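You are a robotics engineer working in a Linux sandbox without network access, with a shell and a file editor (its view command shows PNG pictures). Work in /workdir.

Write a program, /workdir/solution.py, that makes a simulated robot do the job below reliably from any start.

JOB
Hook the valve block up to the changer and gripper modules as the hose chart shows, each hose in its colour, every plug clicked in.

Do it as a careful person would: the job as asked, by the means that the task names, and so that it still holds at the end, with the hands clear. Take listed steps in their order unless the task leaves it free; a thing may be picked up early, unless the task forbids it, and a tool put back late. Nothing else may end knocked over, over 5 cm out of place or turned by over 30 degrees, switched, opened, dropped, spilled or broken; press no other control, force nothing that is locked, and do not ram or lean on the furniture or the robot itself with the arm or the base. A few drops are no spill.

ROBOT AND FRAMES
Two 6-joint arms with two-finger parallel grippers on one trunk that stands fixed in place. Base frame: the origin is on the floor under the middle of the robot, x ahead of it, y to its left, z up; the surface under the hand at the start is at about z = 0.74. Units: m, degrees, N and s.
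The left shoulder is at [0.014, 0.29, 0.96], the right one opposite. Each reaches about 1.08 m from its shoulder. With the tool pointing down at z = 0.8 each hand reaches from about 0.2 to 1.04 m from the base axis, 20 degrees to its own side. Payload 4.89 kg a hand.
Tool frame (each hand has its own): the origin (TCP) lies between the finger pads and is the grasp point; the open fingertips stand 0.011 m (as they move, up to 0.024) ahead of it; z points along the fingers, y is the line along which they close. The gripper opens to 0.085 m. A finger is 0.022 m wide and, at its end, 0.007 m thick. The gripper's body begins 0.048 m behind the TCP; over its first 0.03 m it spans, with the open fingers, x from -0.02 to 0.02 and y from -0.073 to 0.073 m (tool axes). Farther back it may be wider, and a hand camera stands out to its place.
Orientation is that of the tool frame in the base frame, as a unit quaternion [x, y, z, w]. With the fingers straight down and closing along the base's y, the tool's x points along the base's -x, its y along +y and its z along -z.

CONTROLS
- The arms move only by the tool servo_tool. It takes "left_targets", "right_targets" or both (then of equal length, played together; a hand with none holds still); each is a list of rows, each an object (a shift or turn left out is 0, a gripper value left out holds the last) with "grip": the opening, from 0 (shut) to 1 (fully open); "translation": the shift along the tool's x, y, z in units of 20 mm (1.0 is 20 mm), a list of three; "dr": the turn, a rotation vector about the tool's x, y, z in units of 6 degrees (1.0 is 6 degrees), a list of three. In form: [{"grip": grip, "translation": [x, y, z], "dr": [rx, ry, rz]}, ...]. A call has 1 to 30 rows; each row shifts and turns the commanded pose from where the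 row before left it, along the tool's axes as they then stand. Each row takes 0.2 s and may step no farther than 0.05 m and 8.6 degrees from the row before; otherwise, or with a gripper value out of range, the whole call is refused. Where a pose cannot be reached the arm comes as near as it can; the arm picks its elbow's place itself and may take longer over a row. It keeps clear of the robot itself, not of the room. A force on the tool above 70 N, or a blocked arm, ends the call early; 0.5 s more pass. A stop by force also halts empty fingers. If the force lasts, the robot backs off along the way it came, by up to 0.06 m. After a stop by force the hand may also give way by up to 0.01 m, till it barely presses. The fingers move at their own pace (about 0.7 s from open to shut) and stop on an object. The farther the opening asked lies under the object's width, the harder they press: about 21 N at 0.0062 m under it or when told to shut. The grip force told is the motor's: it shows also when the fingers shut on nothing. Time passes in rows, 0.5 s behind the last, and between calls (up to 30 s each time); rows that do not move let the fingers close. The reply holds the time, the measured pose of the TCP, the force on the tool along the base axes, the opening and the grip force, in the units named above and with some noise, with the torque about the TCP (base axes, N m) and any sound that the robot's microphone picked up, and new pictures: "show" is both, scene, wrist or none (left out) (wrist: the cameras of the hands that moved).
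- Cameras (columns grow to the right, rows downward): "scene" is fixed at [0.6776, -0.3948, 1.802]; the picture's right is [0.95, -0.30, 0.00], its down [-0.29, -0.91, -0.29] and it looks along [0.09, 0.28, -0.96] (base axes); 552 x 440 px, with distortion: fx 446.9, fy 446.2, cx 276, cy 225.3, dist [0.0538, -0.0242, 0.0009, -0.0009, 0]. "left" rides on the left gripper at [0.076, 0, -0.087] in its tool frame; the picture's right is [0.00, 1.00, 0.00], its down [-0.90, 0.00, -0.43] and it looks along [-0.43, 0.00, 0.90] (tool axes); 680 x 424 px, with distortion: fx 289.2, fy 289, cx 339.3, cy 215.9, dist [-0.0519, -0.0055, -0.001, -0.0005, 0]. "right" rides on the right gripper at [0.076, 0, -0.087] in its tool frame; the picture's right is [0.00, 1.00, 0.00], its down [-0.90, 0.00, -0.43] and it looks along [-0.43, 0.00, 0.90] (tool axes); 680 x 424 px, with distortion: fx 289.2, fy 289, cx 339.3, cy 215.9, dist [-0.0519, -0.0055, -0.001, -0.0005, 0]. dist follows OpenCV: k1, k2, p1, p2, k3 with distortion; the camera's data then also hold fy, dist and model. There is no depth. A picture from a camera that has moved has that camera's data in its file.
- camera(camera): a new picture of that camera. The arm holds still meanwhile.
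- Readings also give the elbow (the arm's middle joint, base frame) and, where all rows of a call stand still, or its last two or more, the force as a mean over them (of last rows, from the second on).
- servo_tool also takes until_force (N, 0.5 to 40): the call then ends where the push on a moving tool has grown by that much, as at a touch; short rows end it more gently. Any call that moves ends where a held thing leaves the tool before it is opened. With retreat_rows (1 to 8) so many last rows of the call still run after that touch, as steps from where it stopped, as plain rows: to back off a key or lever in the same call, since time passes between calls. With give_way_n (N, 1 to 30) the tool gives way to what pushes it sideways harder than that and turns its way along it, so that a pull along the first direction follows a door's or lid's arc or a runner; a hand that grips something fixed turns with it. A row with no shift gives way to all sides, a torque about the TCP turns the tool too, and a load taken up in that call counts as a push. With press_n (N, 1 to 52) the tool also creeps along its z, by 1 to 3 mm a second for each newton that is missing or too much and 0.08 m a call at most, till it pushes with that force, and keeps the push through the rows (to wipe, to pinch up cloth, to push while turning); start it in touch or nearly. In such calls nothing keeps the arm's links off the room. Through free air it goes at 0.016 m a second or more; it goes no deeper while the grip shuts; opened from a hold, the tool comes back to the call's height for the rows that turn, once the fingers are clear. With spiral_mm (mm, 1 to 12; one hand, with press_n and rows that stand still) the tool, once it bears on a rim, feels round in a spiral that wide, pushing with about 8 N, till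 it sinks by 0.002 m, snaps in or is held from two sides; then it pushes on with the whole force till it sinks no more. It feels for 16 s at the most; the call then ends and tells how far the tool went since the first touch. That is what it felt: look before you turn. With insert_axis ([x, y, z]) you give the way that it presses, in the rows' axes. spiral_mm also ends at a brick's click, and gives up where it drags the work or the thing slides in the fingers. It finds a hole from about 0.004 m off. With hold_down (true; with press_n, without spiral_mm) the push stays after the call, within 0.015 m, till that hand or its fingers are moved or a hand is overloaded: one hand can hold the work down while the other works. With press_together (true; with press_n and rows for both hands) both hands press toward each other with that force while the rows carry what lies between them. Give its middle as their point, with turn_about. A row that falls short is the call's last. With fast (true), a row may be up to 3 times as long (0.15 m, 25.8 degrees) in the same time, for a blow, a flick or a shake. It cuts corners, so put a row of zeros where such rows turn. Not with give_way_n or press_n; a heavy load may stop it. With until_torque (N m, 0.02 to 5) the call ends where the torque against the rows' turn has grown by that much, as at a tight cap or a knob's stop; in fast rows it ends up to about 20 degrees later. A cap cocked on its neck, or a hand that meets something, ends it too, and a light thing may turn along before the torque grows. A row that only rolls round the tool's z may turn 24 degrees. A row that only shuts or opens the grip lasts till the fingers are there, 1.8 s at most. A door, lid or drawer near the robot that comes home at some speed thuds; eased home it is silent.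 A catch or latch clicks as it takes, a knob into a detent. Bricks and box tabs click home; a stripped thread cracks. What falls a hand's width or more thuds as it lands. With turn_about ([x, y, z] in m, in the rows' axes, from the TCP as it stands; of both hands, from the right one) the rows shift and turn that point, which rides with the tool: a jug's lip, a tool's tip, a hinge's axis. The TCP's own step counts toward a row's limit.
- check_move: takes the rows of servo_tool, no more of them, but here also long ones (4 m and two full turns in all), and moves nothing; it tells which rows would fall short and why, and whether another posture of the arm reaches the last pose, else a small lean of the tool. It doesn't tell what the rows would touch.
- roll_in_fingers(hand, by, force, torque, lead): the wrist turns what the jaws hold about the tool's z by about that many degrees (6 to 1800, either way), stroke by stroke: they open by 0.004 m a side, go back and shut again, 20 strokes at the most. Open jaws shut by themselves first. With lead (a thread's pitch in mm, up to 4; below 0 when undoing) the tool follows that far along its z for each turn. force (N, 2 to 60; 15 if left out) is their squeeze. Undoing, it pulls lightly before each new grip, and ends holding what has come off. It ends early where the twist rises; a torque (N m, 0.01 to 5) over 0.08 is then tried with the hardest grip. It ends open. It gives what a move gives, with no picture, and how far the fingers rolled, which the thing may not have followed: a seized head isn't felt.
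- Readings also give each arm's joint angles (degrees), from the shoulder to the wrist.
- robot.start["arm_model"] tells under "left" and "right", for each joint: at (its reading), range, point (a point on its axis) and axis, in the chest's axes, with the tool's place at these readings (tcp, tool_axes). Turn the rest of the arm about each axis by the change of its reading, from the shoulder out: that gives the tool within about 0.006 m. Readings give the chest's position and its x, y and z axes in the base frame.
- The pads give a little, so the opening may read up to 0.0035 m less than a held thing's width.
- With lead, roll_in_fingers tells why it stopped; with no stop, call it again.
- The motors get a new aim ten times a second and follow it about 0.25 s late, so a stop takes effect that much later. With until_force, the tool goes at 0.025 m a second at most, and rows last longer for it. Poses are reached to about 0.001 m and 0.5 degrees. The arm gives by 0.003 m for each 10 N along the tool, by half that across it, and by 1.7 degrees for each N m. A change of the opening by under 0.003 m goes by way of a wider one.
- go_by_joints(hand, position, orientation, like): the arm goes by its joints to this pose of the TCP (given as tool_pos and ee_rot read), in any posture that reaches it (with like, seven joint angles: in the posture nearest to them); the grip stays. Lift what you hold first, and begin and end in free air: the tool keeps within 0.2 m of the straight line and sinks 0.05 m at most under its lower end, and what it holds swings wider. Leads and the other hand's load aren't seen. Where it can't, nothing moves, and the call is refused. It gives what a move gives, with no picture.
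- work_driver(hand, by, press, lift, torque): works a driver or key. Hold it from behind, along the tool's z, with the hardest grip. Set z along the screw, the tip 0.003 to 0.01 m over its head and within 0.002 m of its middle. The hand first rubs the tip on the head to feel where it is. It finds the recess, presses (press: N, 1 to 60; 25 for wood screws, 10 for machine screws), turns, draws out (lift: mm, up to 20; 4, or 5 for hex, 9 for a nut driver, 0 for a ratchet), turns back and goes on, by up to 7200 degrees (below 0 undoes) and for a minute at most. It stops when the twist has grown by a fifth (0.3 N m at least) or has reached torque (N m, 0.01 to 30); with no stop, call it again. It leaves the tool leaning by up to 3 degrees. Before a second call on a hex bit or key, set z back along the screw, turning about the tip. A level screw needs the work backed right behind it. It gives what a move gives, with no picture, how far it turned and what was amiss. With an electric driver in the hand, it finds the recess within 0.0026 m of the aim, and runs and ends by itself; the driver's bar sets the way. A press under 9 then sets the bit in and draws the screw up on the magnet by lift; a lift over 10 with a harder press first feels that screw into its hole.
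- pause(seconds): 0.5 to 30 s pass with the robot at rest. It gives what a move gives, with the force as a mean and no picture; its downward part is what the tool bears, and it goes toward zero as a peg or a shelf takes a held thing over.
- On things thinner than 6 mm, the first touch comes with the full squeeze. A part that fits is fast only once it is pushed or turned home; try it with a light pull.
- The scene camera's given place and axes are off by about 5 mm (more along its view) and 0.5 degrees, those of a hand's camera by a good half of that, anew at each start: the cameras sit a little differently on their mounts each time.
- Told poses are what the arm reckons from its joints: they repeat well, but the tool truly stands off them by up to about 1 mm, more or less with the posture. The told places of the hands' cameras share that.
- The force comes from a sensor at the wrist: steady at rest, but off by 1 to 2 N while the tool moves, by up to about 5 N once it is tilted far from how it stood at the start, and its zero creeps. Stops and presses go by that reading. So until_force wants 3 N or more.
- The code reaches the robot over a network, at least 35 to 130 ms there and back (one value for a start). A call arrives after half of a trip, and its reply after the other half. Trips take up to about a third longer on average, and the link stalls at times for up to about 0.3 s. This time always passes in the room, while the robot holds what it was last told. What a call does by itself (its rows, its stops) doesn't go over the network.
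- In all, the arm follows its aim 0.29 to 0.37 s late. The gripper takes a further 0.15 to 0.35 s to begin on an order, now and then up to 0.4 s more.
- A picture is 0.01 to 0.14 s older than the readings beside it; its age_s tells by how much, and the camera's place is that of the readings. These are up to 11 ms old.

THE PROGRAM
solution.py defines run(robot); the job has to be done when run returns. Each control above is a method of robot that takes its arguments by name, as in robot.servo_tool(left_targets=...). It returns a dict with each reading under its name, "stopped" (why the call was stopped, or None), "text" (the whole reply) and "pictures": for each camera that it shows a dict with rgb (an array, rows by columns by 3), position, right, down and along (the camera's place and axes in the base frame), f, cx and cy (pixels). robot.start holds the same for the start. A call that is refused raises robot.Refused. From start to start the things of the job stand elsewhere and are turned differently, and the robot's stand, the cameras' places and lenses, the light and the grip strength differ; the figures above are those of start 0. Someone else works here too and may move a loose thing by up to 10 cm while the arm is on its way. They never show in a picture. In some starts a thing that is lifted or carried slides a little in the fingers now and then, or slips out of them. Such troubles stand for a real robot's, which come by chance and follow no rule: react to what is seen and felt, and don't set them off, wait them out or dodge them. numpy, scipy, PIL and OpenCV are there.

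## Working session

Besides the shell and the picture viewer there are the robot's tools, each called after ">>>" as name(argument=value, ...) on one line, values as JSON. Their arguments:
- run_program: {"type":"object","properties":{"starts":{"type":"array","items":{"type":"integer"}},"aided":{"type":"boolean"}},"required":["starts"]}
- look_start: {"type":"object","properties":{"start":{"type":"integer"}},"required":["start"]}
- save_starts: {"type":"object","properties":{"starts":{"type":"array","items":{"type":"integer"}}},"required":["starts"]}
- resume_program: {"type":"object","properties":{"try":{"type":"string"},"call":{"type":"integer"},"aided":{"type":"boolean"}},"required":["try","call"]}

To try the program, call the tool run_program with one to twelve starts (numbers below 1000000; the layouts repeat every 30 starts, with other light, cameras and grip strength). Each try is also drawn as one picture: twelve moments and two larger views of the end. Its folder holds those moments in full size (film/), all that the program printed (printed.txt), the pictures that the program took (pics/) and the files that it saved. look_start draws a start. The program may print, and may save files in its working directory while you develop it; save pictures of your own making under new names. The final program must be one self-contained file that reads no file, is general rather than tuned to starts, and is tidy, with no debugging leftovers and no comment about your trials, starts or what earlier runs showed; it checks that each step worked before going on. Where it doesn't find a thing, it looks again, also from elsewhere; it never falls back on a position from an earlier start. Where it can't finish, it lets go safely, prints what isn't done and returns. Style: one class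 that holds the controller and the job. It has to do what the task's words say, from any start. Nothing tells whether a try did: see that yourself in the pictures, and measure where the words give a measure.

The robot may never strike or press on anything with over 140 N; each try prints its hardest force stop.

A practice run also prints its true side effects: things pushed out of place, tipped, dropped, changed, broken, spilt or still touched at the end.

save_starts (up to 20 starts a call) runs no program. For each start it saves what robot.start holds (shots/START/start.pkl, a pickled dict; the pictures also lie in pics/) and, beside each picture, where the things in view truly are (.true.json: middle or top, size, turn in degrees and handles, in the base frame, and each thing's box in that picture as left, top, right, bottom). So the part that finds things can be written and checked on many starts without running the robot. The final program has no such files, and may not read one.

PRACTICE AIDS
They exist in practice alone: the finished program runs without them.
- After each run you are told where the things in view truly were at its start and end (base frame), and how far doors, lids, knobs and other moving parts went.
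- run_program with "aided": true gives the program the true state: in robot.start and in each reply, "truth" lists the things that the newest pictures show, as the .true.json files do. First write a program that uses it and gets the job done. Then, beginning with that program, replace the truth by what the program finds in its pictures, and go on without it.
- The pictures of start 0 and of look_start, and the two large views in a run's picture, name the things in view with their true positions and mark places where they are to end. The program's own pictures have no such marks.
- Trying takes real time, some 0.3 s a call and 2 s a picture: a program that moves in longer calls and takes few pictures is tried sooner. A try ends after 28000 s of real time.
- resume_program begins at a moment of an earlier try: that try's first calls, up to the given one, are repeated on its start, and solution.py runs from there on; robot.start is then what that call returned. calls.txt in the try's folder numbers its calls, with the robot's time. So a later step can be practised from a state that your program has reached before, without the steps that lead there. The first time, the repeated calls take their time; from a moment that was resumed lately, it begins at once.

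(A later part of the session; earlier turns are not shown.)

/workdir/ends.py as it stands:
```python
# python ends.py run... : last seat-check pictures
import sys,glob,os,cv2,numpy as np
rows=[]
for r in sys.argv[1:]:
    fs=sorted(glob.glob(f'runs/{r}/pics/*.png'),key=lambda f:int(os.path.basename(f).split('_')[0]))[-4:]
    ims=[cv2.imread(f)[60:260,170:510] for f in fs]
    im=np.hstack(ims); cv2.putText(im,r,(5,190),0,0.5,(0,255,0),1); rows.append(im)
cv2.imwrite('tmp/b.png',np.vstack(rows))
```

```bash
cd /workdir; python ends.py 024_start72 024_start73 024_start74 024_start75 024_start76 024_start77; cp tmp/b.png tmp/b1.png; python ends.py 024_start78 024_start79 024_start80 024_start81 024_start82 024_start83; cp tmp/b.png tmp/b2.png
python - <<'E'
import glob,cv2,numpy as np
ims=[]
for s in range(72,84):
    f=sorted(glob.glob(f'runs/024_start{s}/film/*.png'))[-1]
    im=cv2.imread(f)[20:380,140:460]; im=np.uint8(np.clip(im*125./np.median(im),0,255)); cv2.putText(im,str(s),(4,350),0,0.7,(0,255,0),2); ims.append(im)
cv2.imwrite('tmp/c.png',np.vstack([np.hstack(ims[i:i+4]) for i in (0,4,8)]))
E
cmp solution.py runs/024_start72/solution.py && echo identical; grep -c "Not done" runs/024_*/printed.txt | tr '\n' ' '; cat runs/024_*/printed.txt | cut -c1-60 | sort | uniq -c
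```

```text
identical
runs/024_start72/printed.txt:0 runs/024_start73/printed.txt:0 runs/024_start74/printed.txt:0 runs/024_start75/printed.txt:0 runs/024_start76/printed.txt:0 runs/024_start77/printed.txt:0 runs/024_start78/printed.txt:0 runs/024_start79/printed.txt:0 runs/024_start80/printed.txt:0 runs/024_start81/printed.txt:0 runs/024_start82/printed.txt:0 runs/024_start83/printed.txt:0       1 Trouble: a move ended early: stopped in row 4 (left hand): t
      9 Trouble: something is in the fingers' way.
      2 Trouble: the fingers missed it.
      7 Trouble: the grip is too shallow to hold.
      1 Trouble: the hose's other end is not in sight.
      3 Trouble: the plug can't be got at.
      1 Trouble: the plug would not click in.
```

View /workdir/tmp/b1.png

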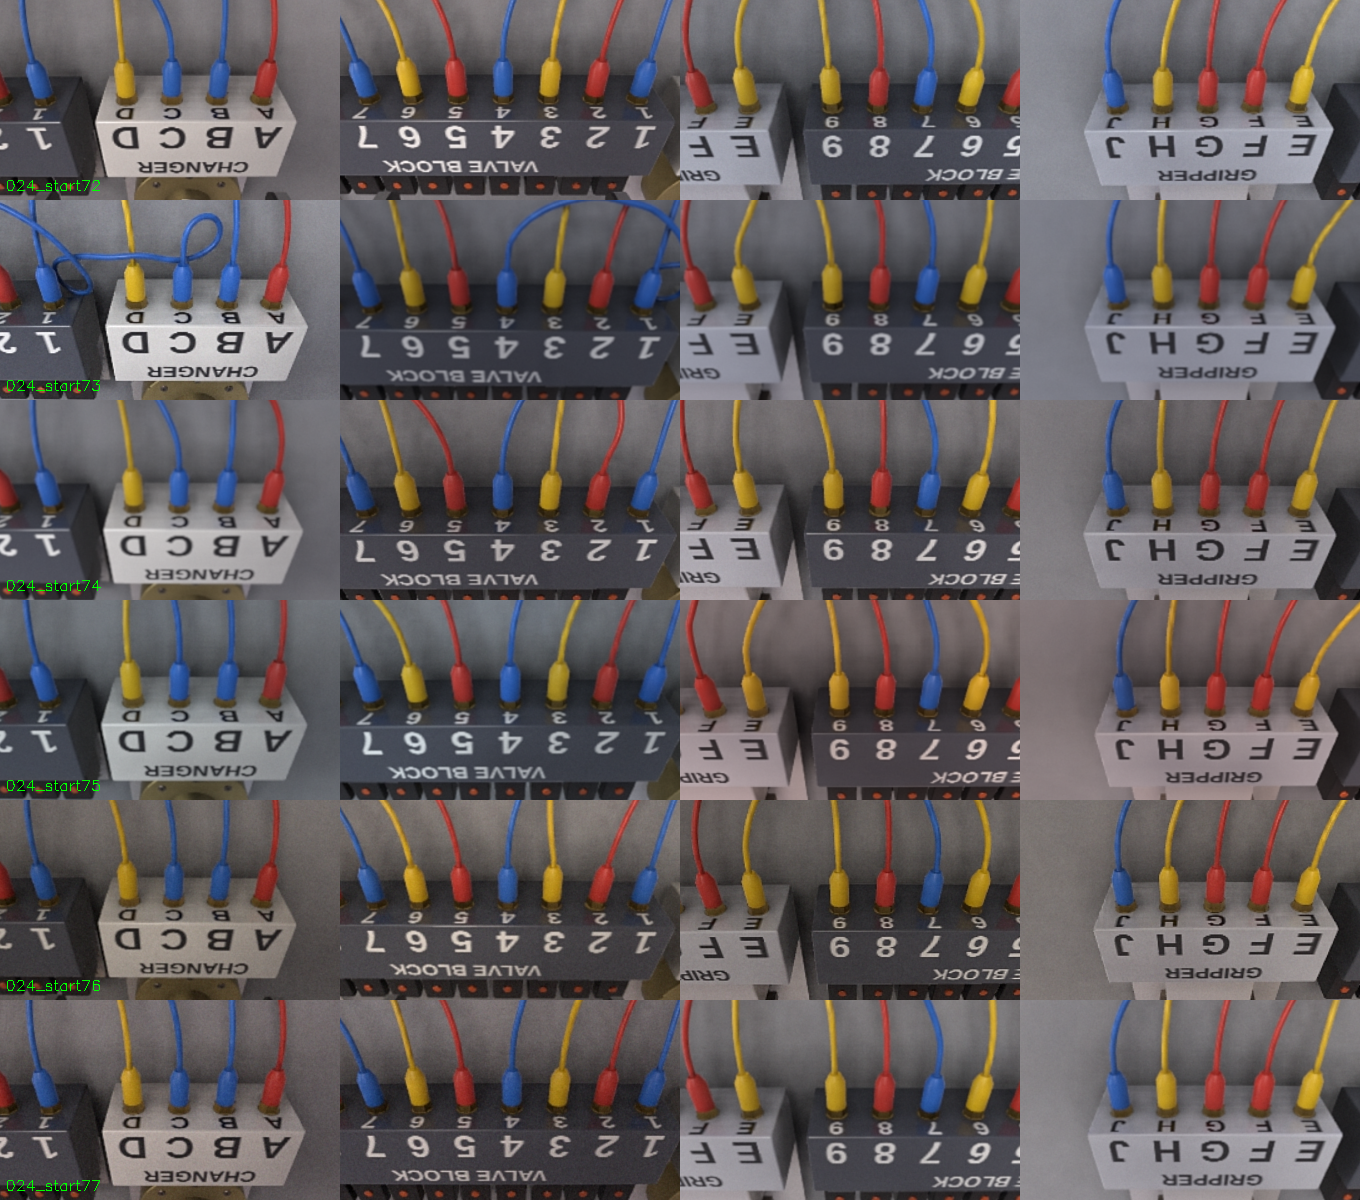

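View /workdir/tmp/b2.png

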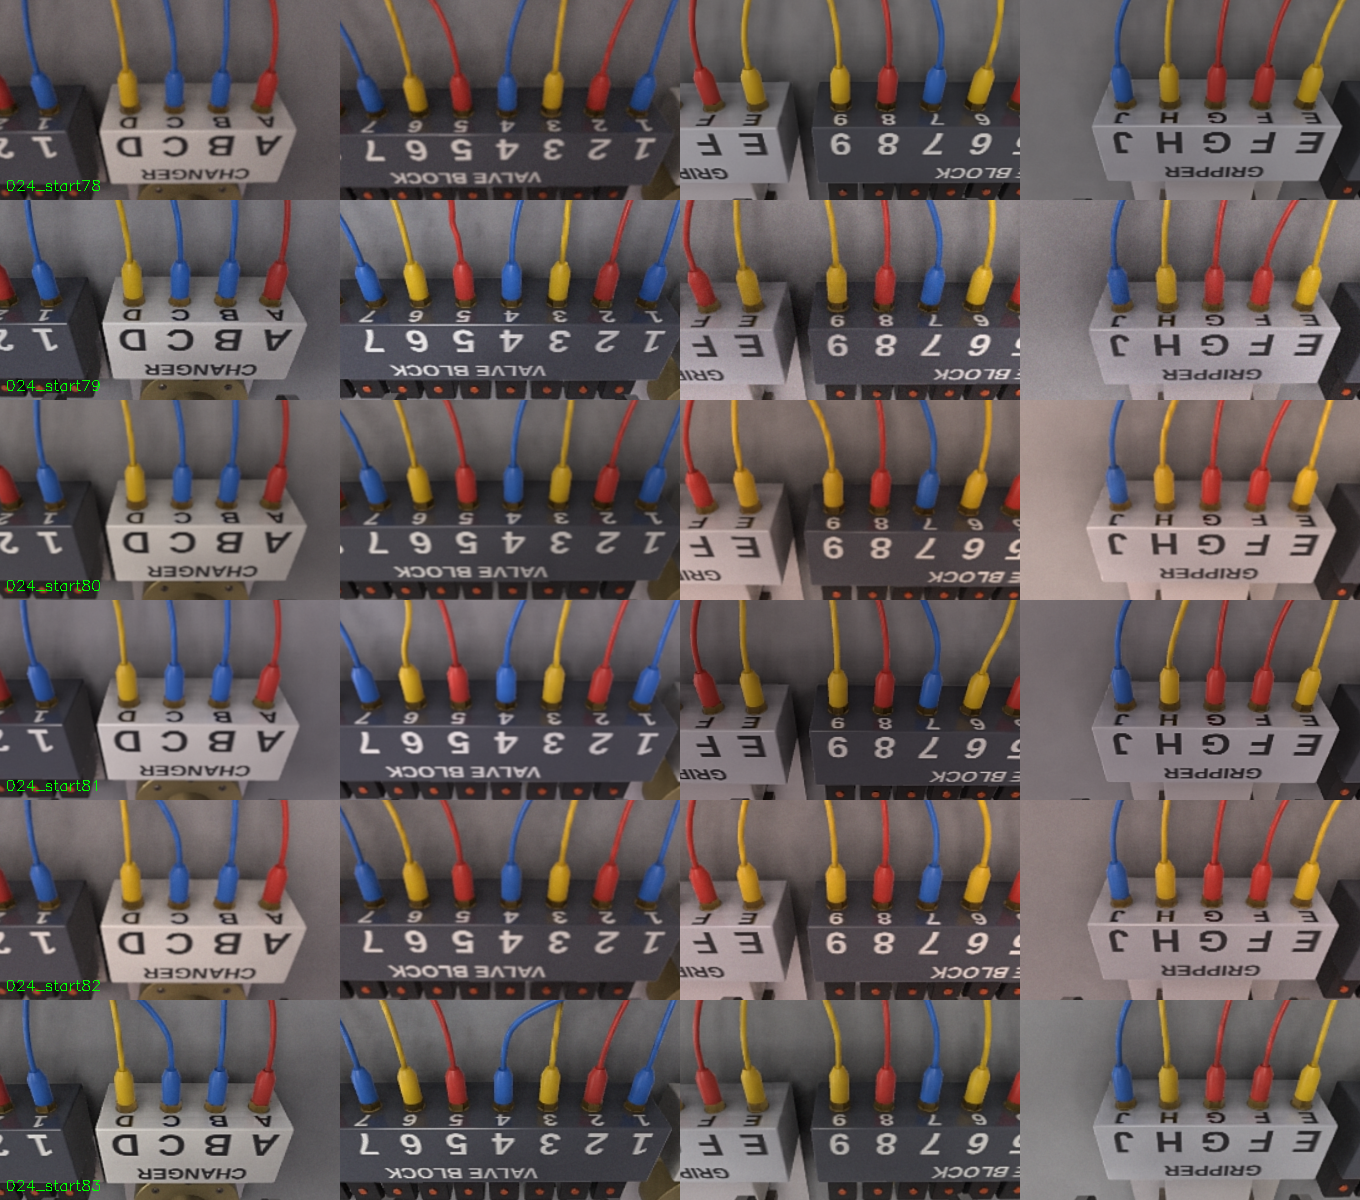

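View /workdir/tmp/c.png

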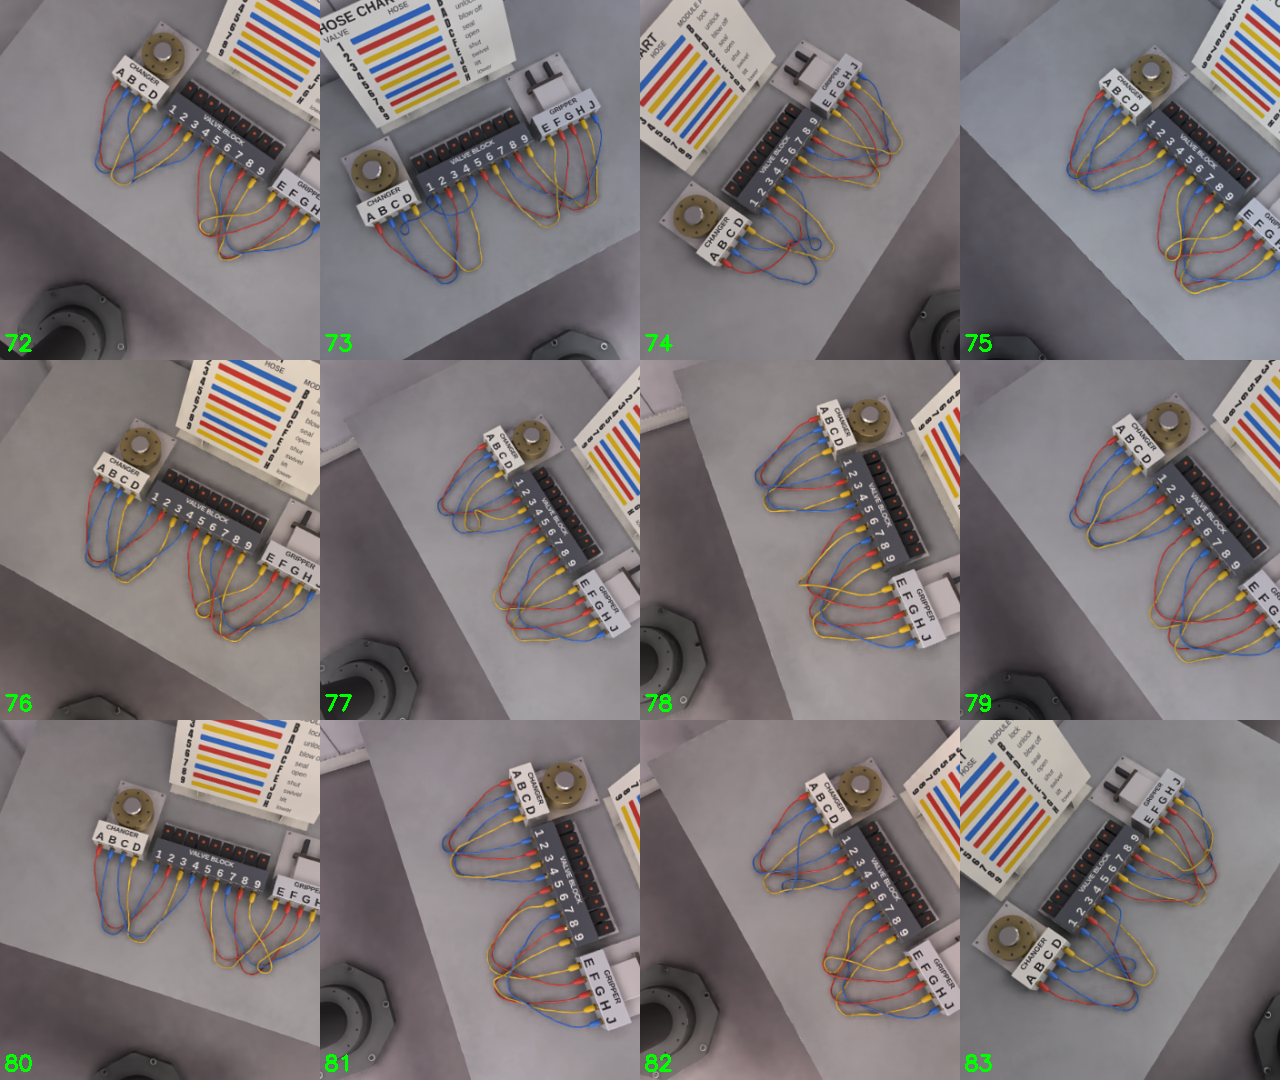

